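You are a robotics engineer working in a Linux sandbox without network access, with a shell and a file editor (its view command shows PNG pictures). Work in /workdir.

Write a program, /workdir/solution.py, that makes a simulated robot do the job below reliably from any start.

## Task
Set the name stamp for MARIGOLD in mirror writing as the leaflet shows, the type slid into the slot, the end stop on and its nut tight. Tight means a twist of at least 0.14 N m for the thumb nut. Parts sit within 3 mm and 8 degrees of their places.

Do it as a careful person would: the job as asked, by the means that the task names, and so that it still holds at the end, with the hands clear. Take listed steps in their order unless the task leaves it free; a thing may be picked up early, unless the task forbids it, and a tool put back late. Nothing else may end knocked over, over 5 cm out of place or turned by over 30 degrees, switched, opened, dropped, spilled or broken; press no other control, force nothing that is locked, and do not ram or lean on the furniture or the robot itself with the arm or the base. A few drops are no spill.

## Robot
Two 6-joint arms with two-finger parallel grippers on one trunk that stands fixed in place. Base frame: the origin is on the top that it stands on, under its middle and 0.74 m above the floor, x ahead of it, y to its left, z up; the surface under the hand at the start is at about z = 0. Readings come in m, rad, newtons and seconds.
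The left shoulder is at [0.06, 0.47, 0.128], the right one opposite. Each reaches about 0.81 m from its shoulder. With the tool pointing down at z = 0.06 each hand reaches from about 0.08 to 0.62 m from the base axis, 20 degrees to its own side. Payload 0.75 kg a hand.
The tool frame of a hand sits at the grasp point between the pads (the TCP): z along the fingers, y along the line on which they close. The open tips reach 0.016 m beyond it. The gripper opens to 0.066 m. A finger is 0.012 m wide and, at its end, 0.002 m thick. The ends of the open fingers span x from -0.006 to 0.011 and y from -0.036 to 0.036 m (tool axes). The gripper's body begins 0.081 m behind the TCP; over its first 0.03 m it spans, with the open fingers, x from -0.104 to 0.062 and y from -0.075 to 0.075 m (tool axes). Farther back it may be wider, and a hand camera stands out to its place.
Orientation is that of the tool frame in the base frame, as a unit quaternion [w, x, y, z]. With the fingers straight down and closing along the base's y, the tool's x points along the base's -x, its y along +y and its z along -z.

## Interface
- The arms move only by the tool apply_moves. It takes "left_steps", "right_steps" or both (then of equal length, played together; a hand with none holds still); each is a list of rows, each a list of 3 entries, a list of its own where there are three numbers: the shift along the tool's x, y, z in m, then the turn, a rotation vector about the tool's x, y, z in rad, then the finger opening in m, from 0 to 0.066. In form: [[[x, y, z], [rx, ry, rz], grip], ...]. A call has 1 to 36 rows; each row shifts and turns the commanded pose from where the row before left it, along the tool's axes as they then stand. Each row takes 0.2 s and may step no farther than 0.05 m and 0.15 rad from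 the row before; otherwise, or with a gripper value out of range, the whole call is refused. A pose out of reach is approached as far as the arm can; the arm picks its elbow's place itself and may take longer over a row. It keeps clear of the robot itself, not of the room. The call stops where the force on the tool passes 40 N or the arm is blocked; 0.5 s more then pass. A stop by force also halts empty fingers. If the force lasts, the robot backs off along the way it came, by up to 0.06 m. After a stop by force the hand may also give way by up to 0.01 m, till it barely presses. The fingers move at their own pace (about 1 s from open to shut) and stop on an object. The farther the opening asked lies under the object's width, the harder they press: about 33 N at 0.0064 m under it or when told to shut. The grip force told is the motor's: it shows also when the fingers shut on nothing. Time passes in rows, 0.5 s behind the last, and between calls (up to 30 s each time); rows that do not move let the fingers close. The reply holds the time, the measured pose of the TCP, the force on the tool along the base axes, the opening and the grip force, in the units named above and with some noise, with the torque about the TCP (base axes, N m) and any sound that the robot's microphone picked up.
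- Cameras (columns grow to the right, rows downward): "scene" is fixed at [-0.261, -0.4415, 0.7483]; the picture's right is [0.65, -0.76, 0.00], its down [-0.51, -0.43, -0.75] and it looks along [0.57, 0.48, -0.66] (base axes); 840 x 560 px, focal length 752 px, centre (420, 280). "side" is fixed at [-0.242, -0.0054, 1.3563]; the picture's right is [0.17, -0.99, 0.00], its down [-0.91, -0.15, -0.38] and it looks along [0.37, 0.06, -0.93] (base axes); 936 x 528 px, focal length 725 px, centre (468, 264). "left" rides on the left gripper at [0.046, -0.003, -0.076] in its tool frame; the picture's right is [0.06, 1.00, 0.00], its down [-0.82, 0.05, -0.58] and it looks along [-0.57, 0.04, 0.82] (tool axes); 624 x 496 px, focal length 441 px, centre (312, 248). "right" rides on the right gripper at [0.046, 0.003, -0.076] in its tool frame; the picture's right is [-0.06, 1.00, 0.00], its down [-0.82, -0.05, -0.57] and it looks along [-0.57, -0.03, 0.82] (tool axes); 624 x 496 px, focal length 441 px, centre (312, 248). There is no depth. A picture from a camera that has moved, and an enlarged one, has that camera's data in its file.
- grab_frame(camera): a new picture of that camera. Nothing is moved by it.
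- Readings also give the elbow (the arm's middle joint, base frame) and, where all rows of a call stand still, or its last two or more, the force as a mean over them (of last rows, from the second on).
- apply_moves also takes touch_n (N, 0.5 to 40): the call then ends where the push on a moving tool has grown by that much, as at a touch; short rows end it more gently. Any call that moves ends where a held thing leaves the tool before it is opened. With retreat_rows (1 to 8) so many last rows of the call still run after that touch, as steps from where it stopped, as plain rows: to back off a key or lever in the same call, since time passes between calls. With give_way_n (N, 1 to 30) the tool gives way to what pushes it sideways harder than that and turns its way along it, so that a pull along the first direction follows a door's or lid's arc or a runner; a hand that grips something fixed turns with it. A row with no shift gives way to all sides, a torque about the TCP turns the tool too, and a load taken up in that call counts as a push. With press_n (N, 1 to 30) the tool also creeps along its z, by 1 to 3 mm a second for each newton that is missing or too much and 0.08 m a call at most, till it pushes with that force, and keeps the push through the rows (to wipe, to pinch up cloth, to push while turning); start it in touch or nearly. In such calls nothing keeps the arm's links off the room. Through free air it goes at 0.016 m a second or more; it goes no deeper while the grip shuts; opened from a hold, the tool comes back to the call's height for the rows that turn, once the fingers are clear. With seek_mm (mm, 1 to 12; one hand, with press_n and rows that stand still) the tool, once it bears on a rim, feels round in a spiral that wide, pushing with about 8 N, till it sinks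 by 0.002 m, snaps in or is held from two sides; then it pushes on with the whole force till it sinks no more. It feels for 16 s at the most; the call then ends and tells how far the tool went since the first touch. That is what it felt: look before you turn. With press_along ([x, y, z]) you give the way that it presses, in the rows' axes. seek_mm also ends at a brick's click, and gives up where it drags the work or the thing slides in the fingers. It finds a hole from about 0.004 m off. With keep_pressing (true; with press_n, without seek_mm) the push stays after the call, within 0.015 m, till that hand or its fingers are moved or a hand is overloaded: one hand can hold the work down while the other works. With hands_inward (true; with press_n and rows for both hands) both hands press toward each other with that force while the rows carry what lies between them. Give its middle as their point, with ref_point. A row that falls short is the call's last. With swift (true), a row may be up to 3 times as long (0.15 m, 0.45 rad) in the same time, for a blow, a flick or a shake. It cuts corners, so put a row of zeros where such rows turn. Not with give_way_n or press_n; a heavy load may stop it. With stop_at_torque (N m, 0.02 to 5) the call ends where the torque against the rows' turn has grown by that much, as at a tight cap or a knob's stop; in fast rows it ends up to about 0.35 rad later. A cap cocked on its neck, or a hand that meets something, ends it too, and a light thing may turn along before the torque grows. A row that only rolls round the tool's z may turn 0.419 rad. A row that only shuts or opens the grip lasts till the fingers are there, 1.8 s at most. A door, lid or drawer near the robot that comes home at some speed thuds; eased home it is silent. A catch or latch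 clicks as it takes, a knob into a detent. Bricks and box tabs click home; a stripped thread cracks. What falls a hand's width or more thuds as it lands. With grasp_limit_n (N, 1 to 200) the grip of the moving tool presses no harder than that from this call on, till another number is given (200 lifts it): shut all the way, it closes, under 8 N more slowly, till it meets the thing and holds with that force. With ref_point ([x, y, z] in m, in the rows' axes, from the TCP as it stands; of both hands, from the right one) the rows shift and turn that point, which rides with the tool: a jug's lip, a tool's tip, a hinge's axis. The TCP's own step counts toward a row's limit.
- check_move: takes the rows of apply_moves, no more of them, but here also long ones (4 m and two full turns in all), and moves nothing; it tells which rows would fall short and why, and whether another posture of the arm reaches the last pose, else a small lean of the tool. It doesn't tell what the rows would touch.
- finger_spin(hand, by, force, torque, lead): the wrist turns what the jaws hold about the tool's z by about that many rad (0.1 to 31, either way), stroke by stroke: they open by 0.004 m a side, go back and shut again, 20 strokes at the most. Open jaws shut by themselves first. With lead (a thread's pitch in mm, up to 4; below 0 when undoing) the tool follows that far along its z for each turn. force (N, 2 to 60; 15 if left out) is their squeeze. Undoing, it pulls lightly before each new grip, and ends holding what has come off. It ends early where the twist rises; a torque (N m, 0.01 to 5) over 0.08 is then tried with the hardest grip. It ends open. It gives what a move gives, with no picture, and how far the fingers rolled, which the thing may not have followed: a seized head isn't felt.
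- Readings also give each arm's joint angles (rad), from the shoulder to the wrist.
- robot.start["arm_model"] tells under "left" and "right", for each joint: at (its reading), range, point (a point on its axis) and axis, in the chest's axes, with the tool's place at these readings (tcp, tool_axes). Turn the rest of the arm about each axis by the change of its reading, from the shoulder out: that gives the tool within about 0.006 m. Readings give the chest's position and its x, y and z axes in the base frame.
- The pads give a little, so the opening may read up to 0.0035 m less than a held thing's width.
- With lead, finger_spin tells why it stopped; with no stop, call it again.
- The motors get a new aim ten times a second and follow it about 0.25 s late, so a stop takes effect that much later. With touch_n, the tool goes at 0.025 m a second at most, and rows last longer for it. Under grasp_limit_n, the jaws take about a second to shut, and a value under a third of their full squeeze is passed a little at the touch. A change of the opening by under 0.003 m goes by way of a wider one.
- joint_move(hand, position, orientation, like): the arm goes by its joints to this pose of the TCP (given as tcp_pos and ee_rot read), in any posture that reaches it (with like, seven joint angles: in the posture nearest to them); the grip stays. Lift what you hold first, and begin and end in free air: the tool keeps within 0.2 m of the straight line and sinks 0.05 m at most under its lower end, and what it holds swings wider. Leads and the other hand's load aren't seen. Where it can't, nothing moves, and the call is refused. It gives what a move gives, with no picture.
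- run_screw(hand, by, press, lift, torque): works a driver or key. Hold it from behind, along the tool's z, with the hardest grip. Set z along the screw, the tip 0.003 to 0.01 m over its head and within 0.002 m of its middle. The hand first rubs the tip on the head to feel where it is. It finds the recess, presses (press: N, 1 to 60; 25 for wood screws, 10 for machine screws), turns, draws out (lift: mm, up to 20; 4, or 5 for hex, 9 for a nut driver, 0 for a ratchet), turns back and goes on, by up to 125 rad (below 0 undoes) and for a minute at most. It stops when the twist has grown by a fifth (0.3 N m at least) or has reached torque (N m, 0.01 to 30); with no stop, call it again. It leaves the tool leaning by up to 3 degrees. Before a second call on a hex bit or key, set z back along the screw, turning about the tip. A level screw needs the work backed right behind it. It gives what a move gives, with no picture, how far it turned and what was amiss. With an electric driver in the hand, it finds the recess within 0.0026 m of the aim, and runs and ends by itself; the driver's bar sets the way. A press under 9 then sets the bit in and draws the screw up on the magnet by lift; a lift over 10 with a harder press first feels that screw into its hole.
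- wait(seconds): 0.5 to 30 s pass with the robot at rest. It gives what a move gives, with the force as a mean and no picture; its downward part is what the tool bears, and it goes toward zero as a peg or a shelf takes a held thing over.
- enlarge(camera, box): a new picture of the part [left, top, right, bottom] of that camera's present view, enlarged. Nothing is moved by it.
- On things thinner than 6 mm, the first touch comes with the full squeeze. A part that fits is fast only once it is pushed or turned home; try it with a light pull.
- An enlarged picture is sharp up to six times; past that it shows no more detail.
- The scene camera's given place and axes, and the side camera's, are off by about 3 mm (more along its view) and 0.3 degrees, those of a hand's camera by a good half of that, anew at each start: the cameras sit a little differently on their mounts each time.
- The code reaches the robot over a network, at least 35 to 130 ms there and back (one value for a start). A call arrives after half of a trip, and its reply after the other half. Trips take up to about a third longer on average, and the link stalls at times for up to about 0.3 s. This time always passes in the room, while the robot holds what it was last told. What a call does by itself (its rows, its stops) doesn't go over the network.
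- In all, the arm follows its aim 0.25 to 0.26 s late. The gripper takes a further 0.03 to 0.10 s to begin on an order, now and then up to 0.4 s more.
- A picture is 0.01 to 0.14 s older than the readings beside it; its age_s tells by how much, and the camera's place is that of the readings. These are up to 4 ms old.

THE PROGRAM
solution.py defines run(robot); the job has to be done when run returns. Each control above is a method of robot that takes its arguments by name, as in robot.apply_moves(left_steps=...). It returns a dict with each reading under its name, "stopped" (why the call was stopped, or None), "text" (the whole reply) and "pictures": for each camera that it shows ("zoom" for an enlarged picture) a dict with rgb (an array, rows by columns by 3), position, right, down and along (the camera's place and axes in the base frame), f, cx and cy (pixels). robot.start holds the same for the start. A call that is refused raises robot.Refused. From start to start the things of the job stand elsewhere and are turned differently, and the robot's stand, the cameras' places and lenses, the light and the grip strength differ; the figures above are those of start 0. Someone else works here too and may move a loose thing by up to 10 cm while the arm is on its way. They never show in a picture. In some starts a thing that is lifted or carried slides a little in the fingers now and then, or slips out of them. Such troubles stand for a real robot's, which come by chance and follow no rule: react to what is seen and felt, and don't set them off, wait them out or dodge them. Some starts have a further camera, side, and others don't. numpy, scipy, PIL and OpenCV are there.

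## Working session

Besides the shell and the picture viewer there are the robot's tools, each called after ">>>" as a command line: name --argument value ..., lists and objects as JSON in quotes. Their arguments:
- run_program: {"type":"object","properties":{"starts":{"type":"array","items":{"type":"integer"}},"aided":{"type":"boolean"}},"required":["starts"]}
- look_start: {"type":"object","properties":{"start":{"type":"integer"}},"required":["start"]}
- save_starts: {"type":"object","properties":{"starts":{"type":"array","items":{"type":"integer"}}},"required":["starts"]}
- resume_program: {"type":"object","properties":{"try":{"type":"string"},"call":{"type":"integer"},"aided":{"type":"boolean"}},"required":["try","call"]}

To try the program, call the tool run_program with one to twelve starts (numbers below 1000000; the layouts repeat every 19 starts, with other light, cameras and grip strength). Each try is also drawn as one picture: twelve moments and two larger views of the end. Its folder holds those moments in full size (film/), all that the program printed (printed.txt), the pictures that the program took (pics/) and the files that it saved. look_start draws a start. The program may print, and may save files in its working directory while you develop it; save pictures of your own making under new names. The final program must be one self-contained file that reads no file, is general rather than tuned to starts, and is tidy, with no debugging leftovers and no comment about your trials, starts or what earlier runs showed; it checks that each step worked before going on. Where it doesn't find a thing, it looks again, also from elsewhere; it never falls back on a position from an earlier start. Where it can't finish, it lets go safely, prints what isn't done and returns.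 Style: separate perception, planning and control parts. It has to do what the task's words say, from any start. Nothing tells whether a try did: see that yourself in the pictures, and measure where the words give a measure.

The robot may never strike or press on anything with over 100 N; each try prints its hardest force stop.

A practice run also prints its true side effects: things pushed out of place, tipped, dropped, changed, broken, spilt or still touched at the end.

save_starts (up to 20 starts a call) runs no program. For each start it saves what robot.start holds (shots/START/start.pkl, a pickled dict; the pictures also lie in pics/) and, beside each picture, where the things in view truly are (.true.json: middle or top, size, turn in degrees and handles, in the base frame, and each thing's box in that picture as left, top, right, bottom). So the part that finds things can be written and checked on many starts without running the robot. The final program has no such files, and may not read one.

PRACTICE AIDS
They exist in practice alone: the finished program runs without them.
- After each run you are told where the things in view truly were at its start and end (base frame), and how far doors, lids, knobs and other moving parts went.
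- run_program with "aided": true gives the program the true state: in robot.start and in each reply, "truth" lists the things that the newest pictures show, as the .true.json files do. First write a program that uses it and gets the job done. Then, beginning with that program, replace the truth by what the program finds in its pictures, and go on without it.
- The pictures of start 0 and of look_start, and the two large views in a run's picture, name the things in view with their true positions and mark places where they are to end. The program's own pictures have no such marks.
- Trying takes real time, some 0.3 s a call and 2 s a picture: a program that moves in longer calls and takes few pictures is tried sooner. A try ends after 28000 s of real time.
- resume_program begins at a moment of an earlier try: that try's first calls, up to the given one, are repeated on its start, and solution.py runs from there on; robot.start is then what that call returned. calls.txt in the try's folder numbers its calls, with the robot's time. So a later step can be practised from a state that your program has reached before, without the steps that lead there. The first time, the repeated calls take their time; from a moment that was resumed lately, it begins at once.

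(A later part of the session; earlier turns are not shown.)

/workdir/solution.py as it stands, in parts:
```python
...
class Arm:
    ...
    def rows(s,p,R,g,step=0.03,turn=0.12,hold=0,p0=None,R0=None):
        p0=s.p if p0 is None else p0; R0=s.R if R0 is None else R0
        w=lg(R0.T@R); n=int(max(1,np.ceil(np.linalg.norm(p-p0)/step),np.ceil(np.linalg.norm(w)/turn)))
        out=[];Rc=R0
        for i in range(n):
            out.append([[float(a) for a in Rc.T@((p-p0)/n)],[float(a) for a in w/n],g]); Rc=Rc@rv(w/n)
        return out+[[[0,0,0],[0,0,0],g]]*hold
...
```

View /workdir/tmp/a.png

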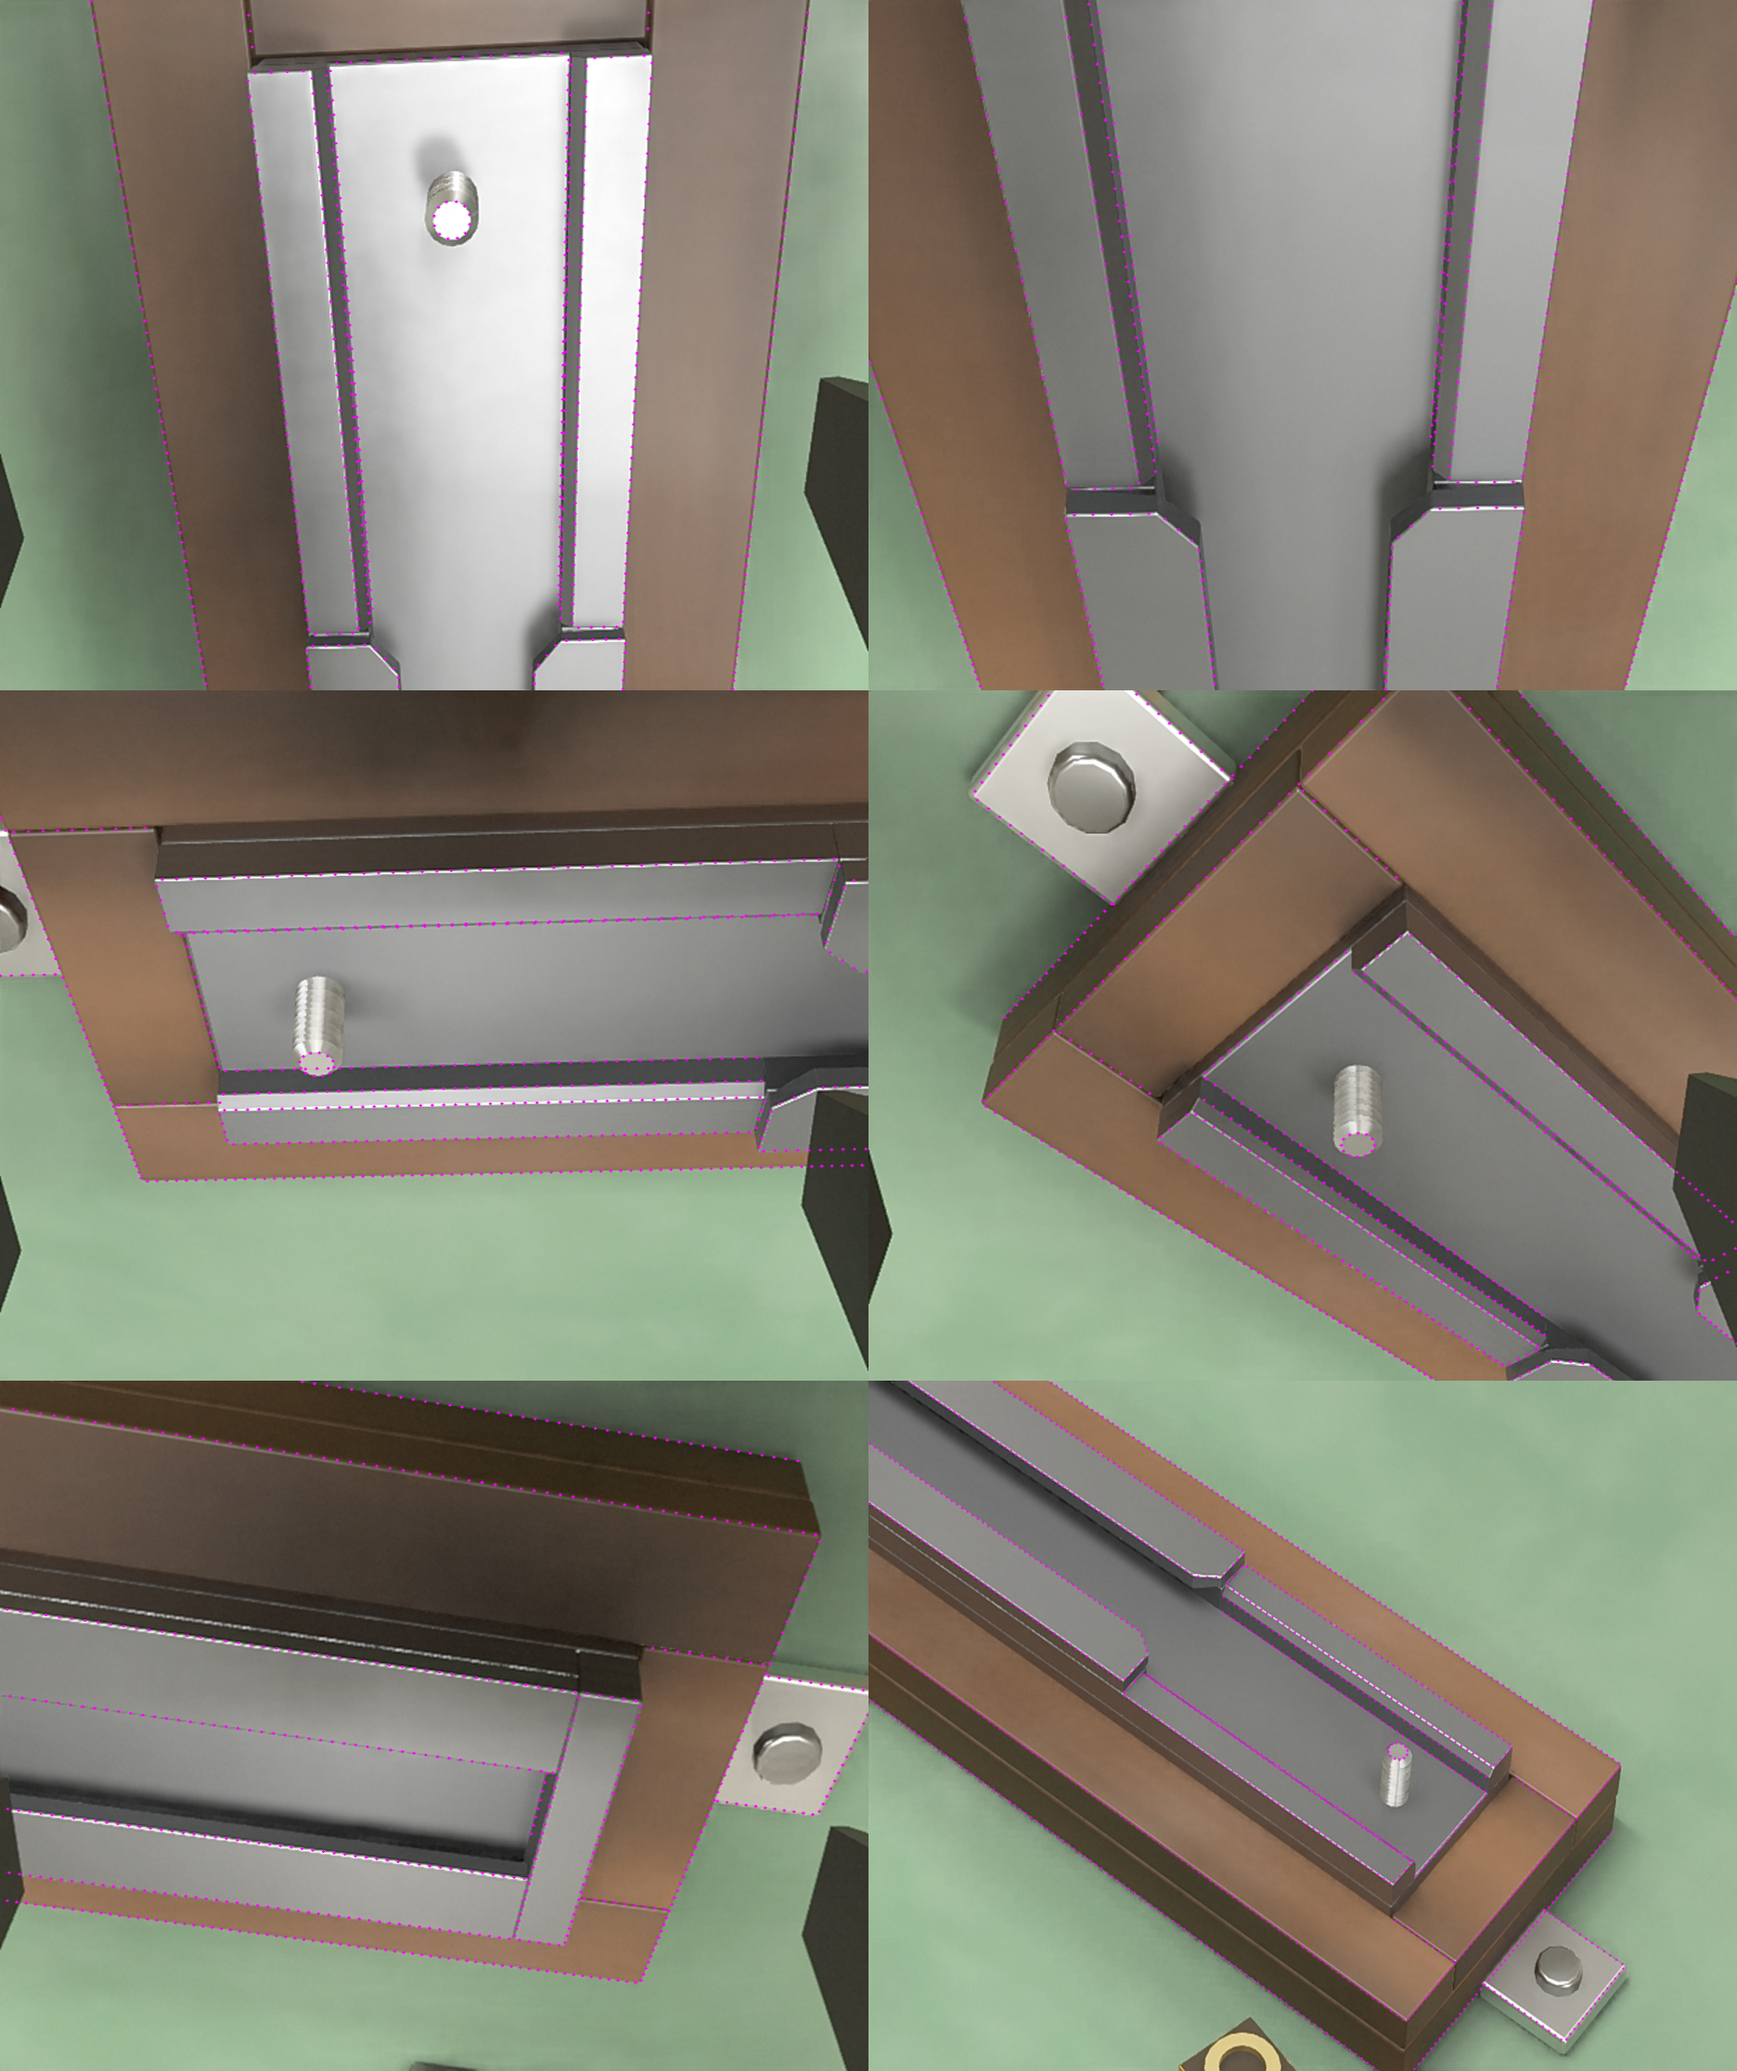

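```bash
cd /workdir; cat > dev/lib1.py <<'EOF'
import numpy as np, pickle, json, cv2
from scipy.spatial.transform import Rotation as Rot
from PIL import Image
np.set_printoptions(precision=1,suppress=True,linewidth=220)
def q2R(q): return Rot.from_quat([q[1],q[2],q[3],q[0]]).as_matrix()
def R2q(R):
    x,y,z,w=Rot.from_matrix(R).as_quat(); return [float(w),float(x),float(y),float(z)]
def rv(v): return cv2.Rodrigues(np.asarray(v,float))[0]
def lg(R): return Rot.from_matrix(R).as_rotvec()
def Rz(a): return rv([0,0,a])
def Ry(a): return rv([0,a,0])
DOWN=np.diag([-1.,1,-1])
def ori(yaw,tilt=0,roll=0):
    return Rz(np.radians(yaw))@DOWN@Ry(np.radians(tilt))@rv([np.radians(roll),0,0])
REAL=[0,1,3,4,5,6]
L1=np.hypot(59.55,300); BETA=np.arctan2(59.55,300); L2=300; L3=199.7
class Kin:
    def __init__(s,side):
        s.S=np.array([60,470 if side=='left' else -470,128.]); s.sg=np.array([-1,1,1,-1,1,-1]) if side=='left' else np.ones(6)
    def chain(s,q):
        q=q*s.sg; A=Rz(q[0]); B=A@Ry(q[1]); e=s.S+B@[59.55,0,300]; C=B@Ry(q[2]); w=e+C[:,2]*L2
        D=C@Rz(q[3]); E=D@Ry(q[4]); F=E@Rz(q[5])
        return w+F[:,2]*L3,F,np.array([s.S,s.S,e,w,w,w]),np.array([A[:,2],A[:,1],A[:,1],C[:,2],D[:,1],F[:,2]])*s.sg[:,None]
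    def fk(s,q): return s.chain(q)[:2]
    def jac(s,q):
        p,R,pts,ax=s.chain(q); return np.vstack([np.cross(ax,p-pts).T,ax.T])
    def ik(s,p,R,strict=True):
        d=p-L3*R[:,2]-s.S; az=np.arctan2(d[1],d[0]); r=np.hypot(d[0],d[1])
        c=(d@d-L1**2-L2**2)/(2*L1*L2)
        if c>(0.96 if strict else 1): return None
        g=np.arccos(c); q2=np.arctan2(r,d[2])-np.arctan2(L2*np.sin(g),L1+L2*c)-BETA; q3=g+BETA
        M=(Rz(az)@Ry(q2+q3)).T@R
        q=np.array([az,q2,q3,np.arctan2(M[1,2],M[0,2]),np.arccos(M[2,2]),np.arctan2(M[2,1],-M[2,0])])
        if strict and(abs(q[5])>2.98 or q[4]>2.12 or q[1]>1.17 or q[2]>3.0): return None
        return q*s.sg
LOG=[]
class Arm:
    def __init__(s,robot,name):
        s.r=robot; s.n=name; s.last=robot.start; s.K=Kin(name)
        s.sync(); s.g=min(robot.start[name+'_opening'],0.066)*1e3
    def sync(s): s.p,s.R=s.read(); s.q=s.K.ik(s.p,s.R,False)
    def read(s): return np.array(s.last[s.n+'_tcp_pos'])*1e3,q2R(s.last[s.n+'_ee_rot'])
    def qm(s): return s.K.ik(*s.read(),False)
    def play(s,poses,g=None,hold=0,tag='',**kw):
        g=s.g if g is None else g; rows=[]; p,R=s.p,s.R
        for a,B in poses+[poses[-1]]*hold:
            rows.append([[float(x) for x in R.T@(a-p)/1e3],[float(x) for x in lg(R.T@B)],g/1e3]); p,R=a,B
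        for i in range(0,len(rows),36):
            s.last=s.r.apply_moves(**{s.n+'_steps':rows[i:i+36]},**kw)
            if s.last['stopped']: break
        s.p,s.R,s.g=p,R,g; s.q=s.K.ik(p,R,False)
        LOG.append(dict(tag=tag,side=s.n,q=s.q,reading={k:v for k,v in s.last.items() if k not in('pictures','arm_model','truth')}))
        if tag: s.show(tag)
        if s.last['stopped']: print('STOPPED',s.last['stopped']); s.sync()
        return s.last
    def goq(s,q,step=30,turn=.12,**kw):
        a,B=s.K.fk(q); n=int(max(1,np.linalg.norm(a-s.p)/step*1.2+1,np.abs(q-s.q).sum()/turn*.8+1))
        while True:
            ps=[s.K.fk(s.q+(q-s.q)*i/n) for i in range(n+1)]
            if all(np.linalg.norm(lg(x[1].T@y[1]))<=turn and np.linalg.norm(x[0]-y[0])<=step for x,y in zip(ps,ps[1:])): break
            n+=1
        return s.play(ps[1:],**kw)
    def go(s,p,R=None,**kw):
        q=s.K.ik(np.array(p,float),s.R if R is None else R)
        if q is None: print('no ik',kw.get('tag')); return None
        return s.goq(q,**kw)
    def lin(s,p,R=None,step=10,**kw):
        p=np.array(p,float); R=s.R if R is None else R; w=lg(s.R.T@R)
        n=int(max(np.linalg.norm(p-s.p)/step,np.linalg.norm(w)/.1))+1
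        return s.play([(s.p+(p-s.p)*i/n,s.R@rv(w*i/n)) for i in range(1,n+1)],**kw)
    def show(s,tag=''):
        pm,Rm=s.read(); L=s.last
        print(f"{tag} {s.n[0]} t={L['t']:.1f} cmd={s.p} err={pm-s.p} rot={np.degrees(lg(Rm@s.R.T))} dq={(s.qm()-s.q)*1e3} F={L[s.n+'_wrist_force']} op={L[s.n+'_opening']} gf={L[s.n+'_gripper_force']} {L['stopped'] or ''}")
    def snap(s,tag,cam=None,box=None):
        cam=cam or s.n
        r=s.r.grab_frame(camera=cam) if box is None else s.r.enlarge(camera=cam,box=[int(b) for b in box])
        p=r['pictures'][cam if box is None else 'zoom']
        d=dict(p); d.update(tag=tag,cam=cam,reading={k:v for k,v in s.last.items() if k not in('pictures','arm_model')},truth=r.get('truth'),qc=s.q)
        pickle.dump(d,open(tag+'.pkl','wb')); Image.fromarray(p['rgb']).save(tag+'.png')
        return p
    def zoom(s,X,tag,k,base,cam=None):
        u=proj(base,X); h,w=base['rgb'].shape[:2]
        b=[u[0]-w/k/2,u[1]-h/k/2,u[0]+w/k/2,u[1]+h/k/2]
        dx=max(0,-b[0])-max(0,b[2]-w); dy=max(0,-b[1])-max(0,b[3]-h)
        return s.snap(tag,cam,[b[0]+dx,b[1]+dy,b[2]+dx,b[3]+dy])
    def view(s,X,yaw,tilt,d,roll=0):
        Rm=ori(yaw,tilt,roll); ray=np.array([-np.sin(np.radians(22)),0,np.cos(np.radians(22))])
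        return np.array(X)-Rm@(np.array([46,0,-76])+d*ray),Rm
    def see(s,X,yaw,tilt,d,tag,k):
        p,Rm=s.view(X,yaw,tilt,d)
        if s.K.ik(p,Rm) is None: print('cannot',tag); return
        s.lin([s.p[0],s.p[1],max(s.p[2],110)],step=30)
        s.go([p[0],p[1],max(p[2],110)],Rm); s.lin(p,hold=3,tag=tag,step=20)
        b=s.snap(tag)
        if k>1: s.zoom(X,tag+'z',k,b)
def proj(p,X):
    d=np.array(X)/1e3-p['position']; z=d@p['along']
    return np.array([p['cx']+p['f']*(d@p['right'])/z, p['cy']+p['f']*(d@p['down'])/z])
def truths(r):
    T={}
    for t in r['truth']: t=dict(t); t['c']=np.array(t['centre'])*1e3; T[t['name']+('2' if t['name'] in T else '')]=t
    return T
EOF
cat dev/lib1.py > solution.py; cat >> solution.py <<'EOF'
def run(robot):
    R=Arm(robot,'right'); L=Arm(robot,'left'); T=truths(robot.start)
    H=T['type holder']['c']; pickle.dump(T,open('truth.pkl','wb'))
    L.go([250,400,220],ori(0)); R.go([250,-400,220],ori(0))
    rng=np.random.default_rng(1)
    for A,sg in((R,-1),(L,1)):
        n=0
        while n<26:
            X=H+[0,sg*rng.uniform(30,110),0]; p,Rm=A.view(X,rng.uniform(-180,180),rng.uniform(-30,20),rng.uniform(170,260),rng.uniform(-20,20))
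            q=A.K.ik(p,Rm)
            if q is None or p[2]<90 or p[0]>370 or (p-100*Rm[:,2])[0]>400 or p[0]<200: continue
            if min(A.K.fk(A.q+(q-A.q)*t)[0][2] for t in np.linspace(0,1,11))<80: continue
            if max((lambda a:(a[0]-100*a[1][:,2])[0])(A.K.fk(A.q+(q-A.q)*t)) for t in np.linspace(0,1,11))>410: continue
            A.goq(q,hold=3,tag=f'{A.n}{n}'); A.snap(f'{A.n}{n:02d}'); n+=1
        A.go([250,sg*400,220],ori(0))
    if abs(T['letter l type']['c'][0]-251)<2:
        for n in('letter l type','letter m type','letter g type','letter e type','thumb nut'):
            t=T[n]; y=(t['yaw']+90+45+90)%180-90-45
            L.see(t['c'],y,0,150,n.replace(' ','_')+'_a',3)
            L.see(t['c'],y+40 if y<-45 else y-40,-15,150,n.replace(' ','_')+'_b',3)
        L.see(T['letter r type']['c'],-30,-25,180,'letter_r_type_a',3)
    else:
        t=T['end stop']
        for i,(y,tl) in enumerate(((0,0),(90,-20),(-90,10),(-45,-25),(-135,-20))): L.see(t['c'],t['yaw']+y,tl,170,f'stop_{i}',2)
        L.see(T['letter r type']['c'],-30,0,150,'letter_r_type_a',3)
    pickle.dump(LOG,open('log.pkl','wb'))
EOF
```

```text
(no output)
```

>>> run_program --starts '[0,17]' --aided true

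```text
start 0: the program ran to its end; ended at 426 s after 170 calls; force stops 0; side effects: none; picture: runs/005_start0/film.png
truly, at the start (base frame, m): blank spacer middle [0.176, -0.006, 0.011], turned -104.0 degrees; letter d type middle [0.152, -0.106, 0.013], turned -126.0 degrees; letter l type middle [0.251, 0.119, 0.013], turned -24.0 degrees; letter o type middle [0.259, -0.099, 0.013], turned 166.0 degrees; letter g type middle [0.136, 0.27, 0.013], turned -177.0 degrees; letter i type middle [0.231, -0.293, 0.013], turned 77.0 degrees; letter r type middle [0.49, 0.054, 0.013], turned -137.0 degrees; letter a type middle [0.225, 0.007, 0.013], turned -72.0 degrees; letter m type middle [0.262, 0.169, 0.013], turned 163.0 degrees; blank spacer middle [0.232, -0.196, 0.011], turned -49.0 degrees; end stop middle [0.106, 0.061, 0.01], turned 135.0 degrees; thumb nut middle [0.184, 0.145, 0.007], turned 27.0 degrees; letter n type middle [0.39, -0.24, 0.013], turned -94.0 degrees; type holder middle [0.335, 0.02, 0.021], turned -90.0 degrees; letter e type middle [0.39, 0.28, 0.013], turned -87.0 degrees; knurled nut middle [0.43, -0.45, 0.005], turned -90.0 degrees
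truly, at the end (base frame, m): blank spacer middle [0.176, -0.006, 0.011], turned -104.0 degrees; letter d type middle [0.152, -0.106, 0.013], turned -126.0 degrees; letter l type middle [0.251, 0.119, 0.013], turned -24.0 degrees; letter o type middle [0.259, -0.099, 0.013], turned 166.0 degrees; letter g type middle [0.136, 0.27, 0.013], turned -177.0 degrees; letter i type middle [0.231, -0.293, 0.013], turned 77.0 degrees; letter r type middle [0.49, 0.054, 0.013], turned -137.0 degrees; letter a type middle [0.225, 0.007, 0.013], turned -72.0 degrees; letter m type middle [0.262, 0.169, 0.013], turned 163.0 degrees; blank spacer middle [0.232, -0.196, 0.011], turned -49.0 degrees; end stop middle [0.106, 0.061, 0.01], turned 135.0 degrees; thumb nut middle [0.184, 0.145, 0.007], turned 27.0 degrees; type holder middle [0.335, 0.02, 0.021], turned -90.0 degrees; letter e type middle [0.39, 0.28, 0.013], turned -87.0 degrees; buckle middle [0.225, -0.448, 0.016], turned -90.0 degrees; pattern card middle [0.593, -0.081, 0.076], turned -91.0 degrees
61.4] err=[ 1.2  0.  -3.8] rot=[ 0.4 -0.1  0.7] dq=[-0.4  9.8  1.6 -5.8 -2.4 13.9] F=[3.0, -6.5, 0.8] op=0.0659 gf=0.1 
left24 l t=342.5 cmd=[351.1  81.  164.6] err=[-0.6  1.   0.8] rot=[-0.1 -0.6  0.1] dq=[ 3.  -9.5 13.8 -7.6 -9.7  6.9] F=[-4.4, 8.1, -2.4] op=0.0659 gf=0.0 
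left25 l t=347.7 cmd=[368.9 160.7 165.2] err=[ 1.4 -0.6 -7.8] rot=[ 0.4  0.6 -0.1] dq=[-1.4 17.6 -0.   1.  -4.2 -4.1] F=[5.8, -4.9, -1.3] op=0.0659 gf=0.0 
letter_l_type_a l t=361.1 cmd=[255.1 128.3  76.1] err=[ 3.3 -2.3  4.5] rot=[-0.5 -0.2  0.3] dq=[ -5.   -1.6 -14.3   1.6   5.8   0.1] F=[0.8, -0.4, 3.2] op=0.0659 gf=0.0 
letter_l_type_b l t=367.2 cmd=[243.8 144.2  71.3] err=[ 2.1 -0.9  4.5] rot=[-0.4 -0.5 -0. ] dq=[-2.2 -8.2 -5.3 -4.1  2.4 -0.5] F=[-0.4, 0.6, 3.7] op=0.0659 gf=0.1 
letter_m_type_a l t=373.0 cmd=[265.  178.7  76.1] err=[ 0.8 -2.2  4.7] rot=[-0.5 -0.3  0.2] dq=[ 1.9 -6.5 -9.1 -0.3  5.6  4.9] F=[0.2, 0.4, 3.8] op=0.0659 gf=0.0 
letter_m_type_b l t=379.2 cmd=[251.8 193.1  71.3] err=[ 0.7 -1.1  3.5] rot=[-0.3 -0.5 -0.4] dq=[ 2.  -7.8 -3.2 -4.8  1.2 -2.2] F=[-0.6, -0.8, 3.6] op=0.0659 gf=0.1 
letter_g_type_a l t=384.9 cmd=[135.5 280.2  76.1] err=[ 0.2 -1.7  1. ] rot=[-0.6 -0.6  0.1] dq=[ 7.8 -5.5  0.5 -7.  -7.6 12.7] F=[-0.8, -0.3, 3.0] op=0.0659 gf=0.1 
STOPPED stopped in row 10 (left hand): the arm was blocked (upper arm on something outside); the commanded pose is now the measured one
letter_g_type_b l t=390.8 cmd=[118.2 289.1  71.3] err=[ 0.6 -0.6  2.2] rot=[-0.4 -0.   0.3] dq=[-3.6 -7.5 -3.1  1.4  3.3  1.2] F=[1.2, 0.2, 3.6] op=0.0659 gf=0.2 
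STOPPED stopped in row 2 (left hand): the arm was blocked (upper arm on something outside); the commanded pose is now the measured one
letter_e_type_a l t=398.8 cmd=[379.8 279.5  76.1] err=[-1.4 -0.4  0.6] rot=[-0.1  0.3 -0. ] dq=[ 0.2 -1.6 -0.   5.5  5.7 -2.7] F=[1.5, -0.1, 3.0] op=0.0659 gf=0.1 
letter_e_type_b l t=405.1 cmd=[369.1 295.7  71.3] err=[-2.  -0.   0.6] rot=[ 0.2  0.3 -0.1] dq=[ 3.1 -3.7  0.9 -1.3  8.2  3.3] F=[-0.4, -0.5, 2.8] op=0.0659 gf=0.0 
thumb_nut_a l t=411.3 cmd=[179.4 154.1  70.1] err=[-0.9  0.1  1.6] rot=[ 0.3 -0.   0.2] dq=[ 3.4 -1.7 -4.1 -2.2  9.8  8.5] F=[-0.1, -0.6, 3.5] op=0.0659 gf=0.1 
thumb_nut_b l t=418.0 cmd=[159.9 155.2  65.3] err=[0.3 0.1 0.9] rot=[-0.1  0.   0.4] dq=[-0.5 -1.5 -1.9  0.1  3.9  6. ] F=[-0.1, 0.1, 3.7] op=0.0659 gf=0.1 
letter_r_type_a l t=425.7 cmd=[439.9  82.9  86.3] err=[-1.2  0.7 -1.6] rot=[0.1 0.6 0.3] dq=[-0.8  2.  -0.6  7.4  7.1  1. ] F=[0.0, 0.9, 2.8] op=0.0659 gf=0.0

start 17: the program ran to its end; ended at 386 s after 140 calls; force stops 0; side effects: none; picture: runs/005_start17/film.png
truly, at the start (base frame, m): blank spacer middle [0.228, 0.056, 0.011], turned 21.0 degrees; letter d type middle [0.075, -0.053, 0.013], turned 172.0 degrees; letter l type middle [0.127, 0.066, 0.013], turned -142.0 degrees; letter o type middle [0.288, -0.299, 0.013], turned -131.0 degrees; letter g type middle [0.359, 0.332, 0.013], turned -28.0 degrees; letter i type middle [0.446, 0.03, 0.013], turned 127.0 degrees; letter r type middle [0.341, 0.246, 0.013], turned -114.0 degrees; letter a type middle [0.341, -0.177, 0.013], turned -149.0 degrees; letter m type middle [0.241, -0.103, 0.013], turned 37.0 degrees; blank spacer middle [0.153, -0.044, 0.011], turned 54.0 degrees; end stop middle [0.236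, 0.245, 0.01], turned -177.0 degrees; thumb nut middle [0.445, 0.094, 0.007], turned 39.0 degrees; type holder middle [0.335, 0.02, 0.021], turned -90.0 degrees; letter n type middle [0.39, -0.24, 0.013], turned -94.0 degrees; letter e type middle [0.39, 0.28, 0.013], turned -87.0 degrees; pattern card middle [0.568, -0.079, 0.076], turned -81.0 degrees
truly, at the end (base frame, m): blank spacer middle [0.228, 0.056, 0.011], turned 21.0 degrees; letter d type middle [0.075, -0.053, 0.013], turned 172.0 degrees; letter l type middle [0.127, 0.066, 0.013], turned -142.0 degrees; letter o type middle [0.288, -0.299, 0.013], turned -131.0 degrees; letter g type middle [0.359, 0.332, 0.013], turned -28.0 degrees; letter i type middle [0.446, 0.03, 0.013], turned 127.0 degrees; letter r type middle [0.341, 0.246, 0.013], turned -114.0 degrees; letter a type middle [0.341, -0.177, 0.013], turned -149.0 degrees; letter m type middle [0.241, -0.103, 0.013], turned 37.0 degrees; blank spacer middle [0.153, -0.044, 0.011], turned 54.0 degrees; end stop middle [0.236, 0.245, 0.01], turned -177.0 degrees; thumb nut middle [0.445, 0.094, 0.007], turned 39.0 degrees; letter e type middle [0.39, 0.28, 0.013], turned -87.0 degrees; buckle middle [0.225, -0.448, 0.016], turned -90.0 degrees; type holder middle [0.335, 0.02, 0.021], turned -90.0 degrees; lead ring middle [0.225, -0.512, 0.016], turned -90.0 degrees
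 155.2 102.6] err=[-0.5 -1.5 -4.5] rot=[0.7 0.5 0.2] dq=[ 4.1 16.5 -7.8 -1.4  6.6  7.3] F=[5.0, -7.1, -0.8] op=0.0659 gf=0.1 
left16 l t=292.7 cmd=[368.  112.8 171.8] err=[-1.4  0.9  1. ] rot=[-0.   0.1  0. ] dq=[ 0.5 -5.7  4.6  0.5  1.3  1.4] F=[-3.8, 3.3, -2.2] op=0.0659 gf=0.1 
left17 l t=300.0 cmd=[269.3 110.4 152. ] err=[ 1.6 -0.5  3.4] rot=[-0.6 -0.5 -0.2] dq=[-1.7 -7.1 -0.8 -3.4 -5.7 -2.6] F=[0.6, -1.7, 1.9] op=0.0659 gf=0.0 
left18 l t=304.6 cmd=[301.4 146.2 135.1] err=[ 0.8 -0.6 -4.4] rot=[ 0.8  0.1 -0.3] dq=[ 1.5 14.  -3.7 -5.8  1.4 -1.6] F=[4.2, -6.9, 0.4] op=0.0659 gf=0.0 
left19 l t=308.5 cmd=[288.8 114.2 162.8] err=[-1.1  1.3 -0.1] rot=[ 0.1 -0.2 -0.3] dq=[ 2.1 -6.1  8.4 -3.7 -3.5 -2.3] F=[-3.7, 5.3, -2.9] op=0.0659 gf=0.0 
left20 l t=312.4 cmd=[307.5  65.7 112. ] err=[0.4 2.7 0.6] rot=[ 0.1 -0.   0. ] dq=[-3.2 -6.2  7.3 -1.6  0.7 -1.9] F=[-2.1, 4.7, -0.2] op=0.0659 gf=0.0 
left21 l t=318.2 cmd=[318.   70.  178.2] err=[-0.7 -1.6  1.2] rot=[ 0.1  0.  -0. ] dq=[  2.7  12.2 -26.3   0.4  15.9   1.6] F=[-7.4, 11.9, -3.6] op=0.0659 gf=0.1 
left22 l t=321.9 cmd=[346.3  62.6 102.3] err=[ 1.2 -1.8  3.9] rot=[-0.4 -0.4 -0.3] dq=[  1.6   3.8 -22.1  -2.4   9.5  -2. ] F=[-0.2, -0.2, 3.1] op=0.0659 gf=0.0 
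left23 l t=328.8 cmd=[246.7 142.9 161.4] err=[ 1.3 -0.1 -4.5] rot=[0.7 0.1 0.4] dq=[-1.  13.7 -1.3 -4.5  1.3  8.1] F=[3.8, -7.4, -0.2] op=0.0659 gf=0.1 
left24 l t=336.9 cmd=[351.1  81.  164.6] err=[-0.6  0.6  0.1] rot=[-0.2 -0.1 -0. ] dq=[ 0.4 -5.6  8.8 -0.1 -6.1  1.5] F=[-4.9, 8.5, -2.8] op=0.0659 gf=0.1 
left25 l t=341.9 cmd=[368.9 160.7 165.2] err=[ 1.1 -1.5 -7.6] rot=[ 0.5  0.5 -0.4] dq=[ 2.3 19.  -3.5 -2.7 -2.6 -4.5] F=[8.7, -7.1, 1.5] op=0.0659 gf=0.2 
stop_0 l t=355.6 cmd=[253.7 245.9  91.6] err=[1.7 0.3 2.5] rot=[-0.8 -0.5  0.1] dq=[ -6.9 -11.    3.    3.2  -7.9  -6.8] F=[-0.9, 0.1, 3.2] op=0.0659 gf=0.0 
stop_1 l t=362.6 cmd=[233.7 289.5  80.7] err=[ 1.6 -1.3  2.8] rot=[-0.5 -0.3 -0.2] dq=[ -4.   -3.7  -5.6   7.4   2.7 -11.8] F=[0.7, 0.0, 3.5] op=0.0659 gf=0.0 
stop_2 l t=371.9 cmd=[236.2 241.8  93.5] err=[1.5 0.7 2.9] rot=[-0.6 -0.6  0.2] dq=[ -5.2 -13.2   3.4  -0.3  -5.5  -1.8] F=[1.3, -0.7, 2.7] op=0.0659 gf=0.1 
cannot stop_3
stop_4 l t=377.9 cmd=[206.2 211.9  80.7] err=[ 1.1 -1.4  1.9] rot=[-0.6 -0.4 -0.2] dq=[ 0.7 -6.4 -0.1 -5.4 -5.7  1.6] F=[-0.4, -1.3, 2.9] op=0.0659 gf=0.1 
letter_r_type_a l t=386.0 cmd=[332.2 251.1  76.1] err=[ 0.3 -1.4  1.9] rot=[-0.5 -0.4 -0.5] dq=[ 1.2 -5.5 -0.   2.6 -4.2 -8.6] F=[0.2, -0.7, 3.9] op=0.0659 gf=0.1
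```

```bash
cd /workdir; ls runs; cut -c1-200 runs/005_start0/printed.txt
```

```text
002_start1
003_start0
004_start0
005_start0
005_start17
right0 r t=13.1 cmd=[ 264.8 -108.2  152.6] err=[ 0.5 -2.8 -1.4] rot=[-0.5 -0.1 -0.1] dq=[-1.1 -1.7  6.3 -7.   2.7  2.7] F=[-1.5, -4.3, 0.0] op=0.0659 gf=0.0 
right1 r t=17.5 cmd=[281.5 -50.5 101. ] err=[ 1.3 -1.8  0.2] rot=[-0.3 -0.2 -0.1] dq=[-1.7 -2.1  4.5 -5.3  1.   0.3] F=[-2.3, -7.6, -0.3] op=0.0659 gf=0.1 
right2 r t=24.4 cmd=[331.9 -97.5 121.3] err=[ 0.7  0.8 -8.2] rot=[-1.3  0.3 -0.2] dq=[  3.9  24.3  -9.8 -10.9   7.9  10.1] F=[5.4, 8.2, 0.1] op=0.0659 gf=0.1 
right3 r t=32.4 cmd=[323.3 -30.7 114.8] err=[ 3.3 -0.9  0.7] rot=[-0.4 -0.6 -0.2] dq=[ -2.    9.4 -19.6 -12.2  11.4  -0.2] F=[-8.1, -13.5, -2.4] op=0.0659 gf=0.1 
right4 r t=38.2 cmd=[358.  -53.1 120.2] err=[  0.8   0.3 -11.6] rot=[-1.3  0.4  0.5] dq=[  2.8  28.1 -10.8  -9.6   5.7  -3.1] F=[10.5, 10.5, 0.7] op=0.0659 gf=0.1 
right5 r t=49.6 cmd=[367.4 -40.8 133.8] err=[  1.3  -2.  -12.2] rot=[-1.5  0.8 -0.1] dq=[-2.3 25.1 -4.1 -5.3  8.3  1.2] F=[0.7, 0.8, -2.4] op=0.0659 gf=0.0 
right6 r t=60.6 cmd=[242.8 -93.8 155.5] err=[ 2.3 -0.5 -5.2] rot=[-1.1 -0.1 -0. ] dq=[-2.4 15.3 -3.7 -7.7  5.3 -0.8] F=[4.2, 7.8, 0.7] op=0.0659 gf=0.0 
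right7 r t=67.4 cmd=[288.6  19.5 150.1] err=[-0.   0.2  0.5] rot=[-0.5 -0.4  0.4] dq=[  3.8   8.2 -15.4 -10.4  12.1  -7.3] F=[-5.4, -13.2, -4.3] op=0.0659 gf=0.0 
right8 r t=74.6 cmd=[347.7 -69.5 135.6] err=[-0.1  0.6 -9.8] rot=[-1.5  0.4 -0.1] dq=[ 4.3 25.8 -9.1 -8.3  8.5  6.2] F=[7.5, 11.9, 1.5] op=0.0659 gf=0.1 
right9 r t=79.7 cmd=[333.9 -71.4 166.1] err=[-0.   1.1  1. ] rot=[-0.3 -0.6  0.5] dq=[  6.4   4.2 -12.2 -12.8   5.4  -4.3] F=[-4.0, -4.8, -1.6] op=0.0659 gf=0.0 
right10 r t=85.7 cmd=[283.5 -12.  101.1] err=[  2.   -1.1 -10.3] rot=[-1.7  0.2  0.1] dq=[ -1.9  27.5 -10.9  -5.8  11.7  -5.8] F=[3.9, 11.2, -0.2] op=0.0659 gf=0.0 
right11 r t=90.2 cmd=[301.  -64.8 146.6] err=[-0.3  0.4 -7.3] rot=[-1.7  0.   0.3] dq=[  6.7  21.1  -9.  -14.9  13.5   3.3] F=[4.8, 8.5, 0.7] op=0.0659 gf=0.1 
right12 r t=93.3 cmd=[244.3 -71.1 150.8] err=[ 1.4  0.3 -6.3] rot=[-1.  -0.2 -0.5] dq=[ 1.1 18.8 -4.5 -9.4  5.6 11.1] F=[3.3, 9.5, 0.1] op=0.0659 gf=0.1 
right13 r t=96.9 cmd=[311.  -56.3 135.1] err=[-0.2 -1.4  0.8] rot=[-0.3 -0.3  0.2] dq=[ 1.9 -4.2  3.6 -7.9  2.  -0. ] F=[-3.4, -8.1, -1.8] op=0.0659 gf=0.0 
right14 r t=101.2 cmd=[227.8 -85.1 144.6] err=[ 1.6  0.4 -5.4] rot=[-1.2 -0.2 -0.2] dq=[ 0.9 19.3 -6.7 -9.7  8.9  4.5] F=[2.4, 7.9, 0.6] op=0.0659 gf=0.1 
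right15 r t=108.0 cmd=[ 321.2 -158.2  146.4] err=[-1.7 -0.3  1.3] rot=[-0.3 -0.4 -0.2] dq=[  6.9  -8.4   4.6 -10.5  -3.5  13.6] F=[-5.0, -3.4, -1.0] op=0.0659 gf=0.1 
right16 r t=115.1 cmd=[300.3 -35.3 108.7] err=[-0.1 -1.9  1.1] rot=[-0.2 -0.2  0.3] dq=[ 0.1 -6.   6.1 -3.9  1.4 -4.9] F=[-3.8, -7.5, -0.8] op=0.0659 gf=0.1 
right17 r t=121.2 cmd=[ 284.8 -137.6  148.5] err=[-0.6  0.8 -3.5] rot=[-0.8 -0.1  0.1] dq=[  8.4   9.9  -2.3 -14.9   2.1  12.7] F=[5.0, 6.7, 0.7] op=0.0659 gf=0.0 
right18 r t=131.2 cmd=[260.8  35.6 122.1] err=[ 1.3 -0.9  0.7] rot=[-0.6 -0.5  0.3] dq=[  0.9   1.4  -1.1 -11.4   4.1  -8.5] F=[-3.4, -12.7, -2.8] op=0.0659 gf=0.1 
right19 r t=143.2 cmd=[350.7 -86.2  95.3] err=[-1.1  0.9 -7. ] rot=[-1.4  0.3  0.3] dq=[  8.3  20.1 -12.1 -18.1  11.7  13.8] F=[6.4, 7.0, -1.3] op=0.0659 gf=0.1 
right20 r t=148.6 cmd=[322.8  -3.4 170.8] err=[ 1.  -0.8  0.3] rot=[-0.3 -0.3 -0.2] dq=[ 0.8  1.9 -3.  -8.5  5.2  3.9] F=[-3.0, -7.0, -1.8] op=0.0659 gf=0.1 
right21 r t=158.4 cmd=[268.1  25.5 160.7] err=[ 3.4 -0.2  0.8] rot=[-0.3 -0.6  0.2] dq=[ -1.9   8.3 -16.  -12.3   8.3  -9.7] F=[0.4, -1.5, 0.4] op=0.0659 gf=0.1 
right22 r t=165.0 cmd=[317.4 -80.5 163.1] err=[-0.6  2.5 -8.4] rot=[-1.2  0.2 -0.1] dq=[  6.1  25.8 -11.1  -6.2   7.5   5.6] F=[5.7, 12.3, 1.1] op=0.0659 gf=0.0 
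right23 r t=172.8 cmd=[313.9 -90.8 107.6] err=[-0.4  1.8 -5.4] rot=[-1.2  0.2  0.5] dq=[  6.7  20.4 -14.  -11.3  12.3   2.7] F=[5.0, 7.5, -0.7] op=0.0659 gf=0.0 
right24 r t=177.6 cmd=[299.9 -50.5 142.7] err=[ 1.  -0.2  1. ] rot=[-0.2 -0.6 -0. ] dq=[  2.7  -0.4  -2.7 -11.5   1.6   4.2] F=[-2.5, -5.6, -1.8] op=0.0659 gf=0.0 
right25 r t=179.5 cmd=[315.1 -56.5 123.7] err=[1.3 1.5 1.4] rot=[-0.5 -0.6  0. ] dq=[  4.9   7.1 -16.9 -13.5  10.3   7. ] F=[-3.3, -5.4, 0.2] op=0.0659 gf=0.0 
left0 l t=191.9 cmd=[344.1  93.  103.6] err=[1.1 1.  2.1] rot=[-0.3 -0.3 -0. ] dq=[-2.3 -8.7  6.7 -2.  -6.1 -3.6] F=[-7.2, 10.3, -2.5] op=0.0659 gf=0.0 
left1 l t=199.5 cmd=[322.7  64.3 103.8] err=[ 2.   1.3 -7.5] rot=[1.1 0.4 0.7] dq=[ -4.5  22.1 -10.3  -0.5  10.7   4.8] F=[4.8, -11.1, -0.2] op=0.0659 gf=0.0 
left2 l t=206.7 cmd=[335.2  54.2 126.8] err=[0.1 0.1 2.1] rot=[ 0.1 -0.4 -0.2] dq=[ 2.2 -2.8 -2.9 -6.5  2.8 -0.7] F=[-7.6, 9.5, -2.4] op=0.0659 gf=0.0 
left3 l t=212.0 cmd=[298.4  17.6 135.8] err=[ 1.  -0.1  3.6] rot=[-0.3 -0.  -0.2] dq=[-1.9 -1.9 -9.9 -0.7  4.4 -8.1] F=[-3.5, 12.0, -2.0] op=0.0659 gf=0.0 
left4 l t=215.8 cmd=[293.8  21.4 107.8] err=[-0.6 -1.1 -9.1] rot=[1.3 0.2 0.2] dq=[  3.1  28.5 -17.3  -3.5  12.6   2.6] F=[5.6, -13.9, 0.2] op=0.0659 gf=0.0 
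left5 l t=222.6 cmd=[307.9 114.7 117.1] err=[ 0.5 -0.2 -4.7] rot=[0.8 0.3 0.3] dq=[ 1.7 14.4 -5.5 -5.7  4.5 10. ] F=[5.0, -7.5, 0.1] op=0.0659 gf=0.0 
left6 l t=227.0 cmd=[284.6  83.4 138.5] err=[0.7 1.9 3.4] rot=[-0.5 -0.   0.3] dq=[ -4.4 -11.7   5.8   3.2  -1.8   0.3] F=[-2.8, 8.4, -2.8] op=0.0659 gf=0.1 
left7 l t=233.8 cmd=[364.1  80.4 170. ] err=[-0.3 -0.2  3.1] rot=[-0.  -0.2  0. ] dq=[  1.7   0.  -10.3  -3.7   7.6  -0.7] F=[-5.1, 7.0, -1.8] op=0.0659 gf=0.0 
left8 l t=242.0 cmd=[302.5  23.5 115.5] err=[2.7 0.5 3.8] rot=[-0.1 -0.  -0. ] dq=[ -4.9   1.8 -16.2  -1.5  11.5  -9. ] F=[-2.7, 4.7, 1.3] op=0.0659 gf=0.0 
left9 l t=253.9 cmd=[365.8 103.9 187.3] err=[-0.5 -0.5 -6.8] rot=[1.1 0.6 0.3] dq=[ 4.3 15.7 -3.3 -7.4  7.7 10.9] F=[5.9, -8.0, 1.9] op=0.0659 gf=0.0 
left10 l t=261.6 cmd=[297.7  83.3 119.8] err=[1.3 0.7 2. ] rot=[-0.1 -0.2  0.2] dq=[-2.4 -3.5 -0.8 -2.1  1.1  0.5] F=[-2.6, 6.6, -0.9] op=0.0659 gf=0.0 
left11 l t=267.2 cmd=[291.6  19.2 172.2] err=[1.7 0.8 1.9] rot=[-0.2 -0.2 -0. ] dq=[-3.  -4.5  1.4 -1.9 -2.4 -3.6] F=[-4.7, 12.7, -4.3] op=0.0659 gf=0.1 
left12 l t=270.9 cmd=[364.4  44.4 120.4] err=[ 0.9 -1.2  1.2] rot=[ 0.1 -0.1 -0.2] dq=[  0.9  10.4 -23.3  -1.9  12.8  -0.5] F=[-8.1, 10.8, -2.5] op=0.0659 gf=0.0 
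left13 l t=282.4 cmd=[353.5 105.3 125.8] err=[ 2.2 -0.  -7.9] rot=[0.9 0.5 0.5] dq=[ -3.2  23.7 -11.1  -1.    6.2   5.5] F=[6.3, -8.7, 0.2] op=0.0659 gf=0.0 
left14 l t=288.2 cmd=[308.1  95.4 133.7] err=[ 2.7  0.3 -7.6] rot=[1.  0.4 0.1] dq=[-4.2 21.1 -5.9 -3.1  2.1 -2.4] F=[5.1, -7.7, -0.3] op=0.0659 gf=0.1 
left15 l t=292.8 cmd=[322.7 155.2 102.6] err=[ 0.6  0.1 -4.6] rot=[0.6 0.4 0.2] dq=[-1.1 13.7 -3.3 -0.2  2.2  1.9] F=[5.5, -7.1, 0.1] op=0.0659 gf=0.1 
left16 l t=298.0 cmd=[368.  112.8 171.8] err=[-1.5  1.   1.4] rot=[-0.  -0.1 -0.1] dq=[ 1.1 -7.2  5.4 -0.9  0.5  0.3] F=[-5.8, 4.1, -2.4] op=0.0659 gf=0.1 
left17 l t=305.3 cmd=[269.3 110.4 152. ] err=[ 2.2 -0.1  2.4] rot=[-0.3 -0.2  0.1] dq=[-4.6 -2.3 -4.6 -0.5 -0.3 -2.6] F=[0.5, 0.6, -0.5] op=0.0659 gf=0.2 
left18 l t=310.1 cmd=[301.4 146.2 135.1] err=[ 0.2  0.1 -3.8] rot=[ 0.7  0.1 -0.1] dq=[ 2.  10.6 -1.6 -6.2  3.   1.8] F=[3.8, -5.5, -0.7] op=0.0659 gf=0.1 
left19 l t=314.1 cmd=[288.8 114.2 162.8] err=[-1.9  1.3  1.1] rot=[-0.2 -0.4 -0.3] dq=[  3.6 -11.8  12.5  -3.6  -7.5  -0.8] F=[-3.9, 4.4, -2.0] op=0.0659 gf=0.2 
left20 l t=317.7 cmd=[307.5  65.7 112. ] err=[0.9 4.4 0.4] rot=[0.2 0.2 0. ] dq=[-7.5 -7.7 10.   2.4  2.9 -7.6] F=[-4.5, 6.1, 0.5] op=0.0659 gf=0.0 
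left21 l t=323.6 cmd=[318.   70.  178.2] err=[-0.6 -0.7  0.7] rot=[-0.3 -0.1  0.2] dq=[ 0.8 -3.9  3.4  2.8 -4.8  5.6] F=[-8.8, 11.5, -3.9] op=0.0659 gf=0.1 
left22 l t=327.4 cmd=[346.3  62.6 102.3] err=[ 1.5 -0.   4. ] rot=[-0.3 -0.4 -0.1] dq=[-1.1 -4.3 -7.5 -3.   3.1 -2. ] F=[0.7, -1.5, 3.6] op=0.0659 gf=0.1 
left23 l t=334.3 cmd=[246.7 142.9 161.4] err=[ 1.2  0.  -3.8] rot=[ 0.4 -0.1  0.7] dq=[-0.4  9.8  1.6 -5.8 -2.4 13.9] F=[3.0, -6.5, 0.8] op=0.0659 gf=0.1 
left24 l t=342.5 cmd=[351.1  81.  164.6] err=[-0.6  1.   0.8] rot=[-0.1 -0.6  0.1] dq=[ 3.  -9.5 13.8 -7.6 -9.7  6.9] F=[-4.4, 8.1, -2.4] op=0.0659 gf=0.0 
left25 l t=347.7 cmd=[368.9 160.7 165.2] err=[ 1.4 -0.6 -7.8] rot=[ 0.4  0.6 -0.1] dq=[-1.4 17.6 -0.   1.  -4.2 -4.1] F=[5.8, -4.9, -1.3] op=0.0659 gf=0.0 
letter_l_type_a l t=361.1 cmd=[255.1 128.3  76.1] err=[ 3.3 -2.3  4.5] rot=[-0.5 -0.2  0.3] dq=[ -5.   -1.6 -14.3   1.6   5.8   0.1] F=[0.8, -0.4, 3.2] op=0.0659 gf=0.0 
letter_l_type_b l t=367.2 cmd=[243.8 144.2  71.3] err=[ 2.1 -0.9  4.5] rot=[-0.4 -0.5 -0. ] dq=[-2.2 -8.2 -5.3 -4.1  2.4 -0.5] F=[-0.4, 0.6, 3.7] op=0.0659 gf=0.1 
letter_m_type_a l t=373.0 cmd=[265.  178.7  76.1] err=[ 0.8 -2.2  4.7] rot=[-0.5 -0.3  0.2] dq=[ 1.9 -6.5 -9.1 -0.3  5.6  4.9] F=[0.2, 0.4, 3.8] op=0.0659 gf=0.0 
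letter_m_type_b l t=379.2 cmd=[251.8 193.1  71.3] err=[ 0.7 -1.1  3.5] rot=[-0.3 -0.5 -0.4] dq=[ 2.  -7.8 -3.2 -4.8  1.2 -2.2] F=[-0.6, -0.8, 3.6] op=0.0659 gf=0.1 
letter_g_type_a l t=384.9 cmd=[135.5 280.2  76.1] err=[ 0.2 -1.7  1. ] rot=[-0.6 -0.6  0.1] dq=[ 7.8 -5.5  0.5 -7.  -7.6 12.7] F=[-0.8, -0.3, 3.0] op=0.0659 gf=0.1 
STOPPED stopped in row 10 (left hand): the arm was blocked (upper arm on something outside); the commanded pose is now the measured one
letter_g_type_b l t=390.8 cmd=[118.2 289.1  71.3] err=[ 0.6 -0.6  2.2] rot=[-0.4 -0.   0.3] dq=[-3.6 -7.5 -3.1  1.4  3.3  1.2] F=[1.2, 0.2, 3.6] op=0.0659 gf=0.2 
STOPPED stopped in row 2 (left hand): the arm was blocked (upper arm on something outside); the commanded pose is now the measured one
letter_e_type_a l t=398.8 cmd=[379.8 279.5  76.1] err=[-1.4 -0.4  0.6] rot=[-0.1  0.3 -0. ] dq=[ 0.2 -1.6 -0.   5.5  5.7 -2.7] F=[1.5, -0.1, 3.0] op=0.0659 gf=0.1 
letter_e_type_b l t=405.1 cmd=[369.1 295.7  71.3] err=[-2.  -0.   0.6] rot=[ 0.2  0.3 -0.1] dq=[ 3.1 -3.7  0.9 -1.3  8.2  3.3] F=[-0.4, -0.5, 2.8] op=0.0659 gf=0.0 
thumb_nut_a l t=411.3 cmd=[179.4 154.1  70.1] err=[-0.9  0.1  1.6] rot=[ 0.3 -0.   0.2] dq=[ 3.4 -1.7 -4.1 -2.2  9.8  8.5] F=[-0.1, -0.6, 3.5] op=0.0659 gf=0.1 
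thumb_nut_b l t=418.0 cmd=[159.9 155.2  65.3] err=[0.3 0.1 0.9] rot=[-0.1  0.   0.4] dq=[-0.5 -1.5 -1.9  0.1  3.9  6. ] F=[-0.1, 0.1, 3.7] op=0.0659 gf=0.1 
letter_r_type_a l t=425.7 cmd=[439.9  82.9  86.3] err=[-1.2  0.7 -1.6] rot=[0.1 0.6 0.3] dq=[-0.8  2.  -0.6  7.4  7.1  1. ] F=[0.0, 0.9, 2.8] op=0.0659 gf=0.0 
```

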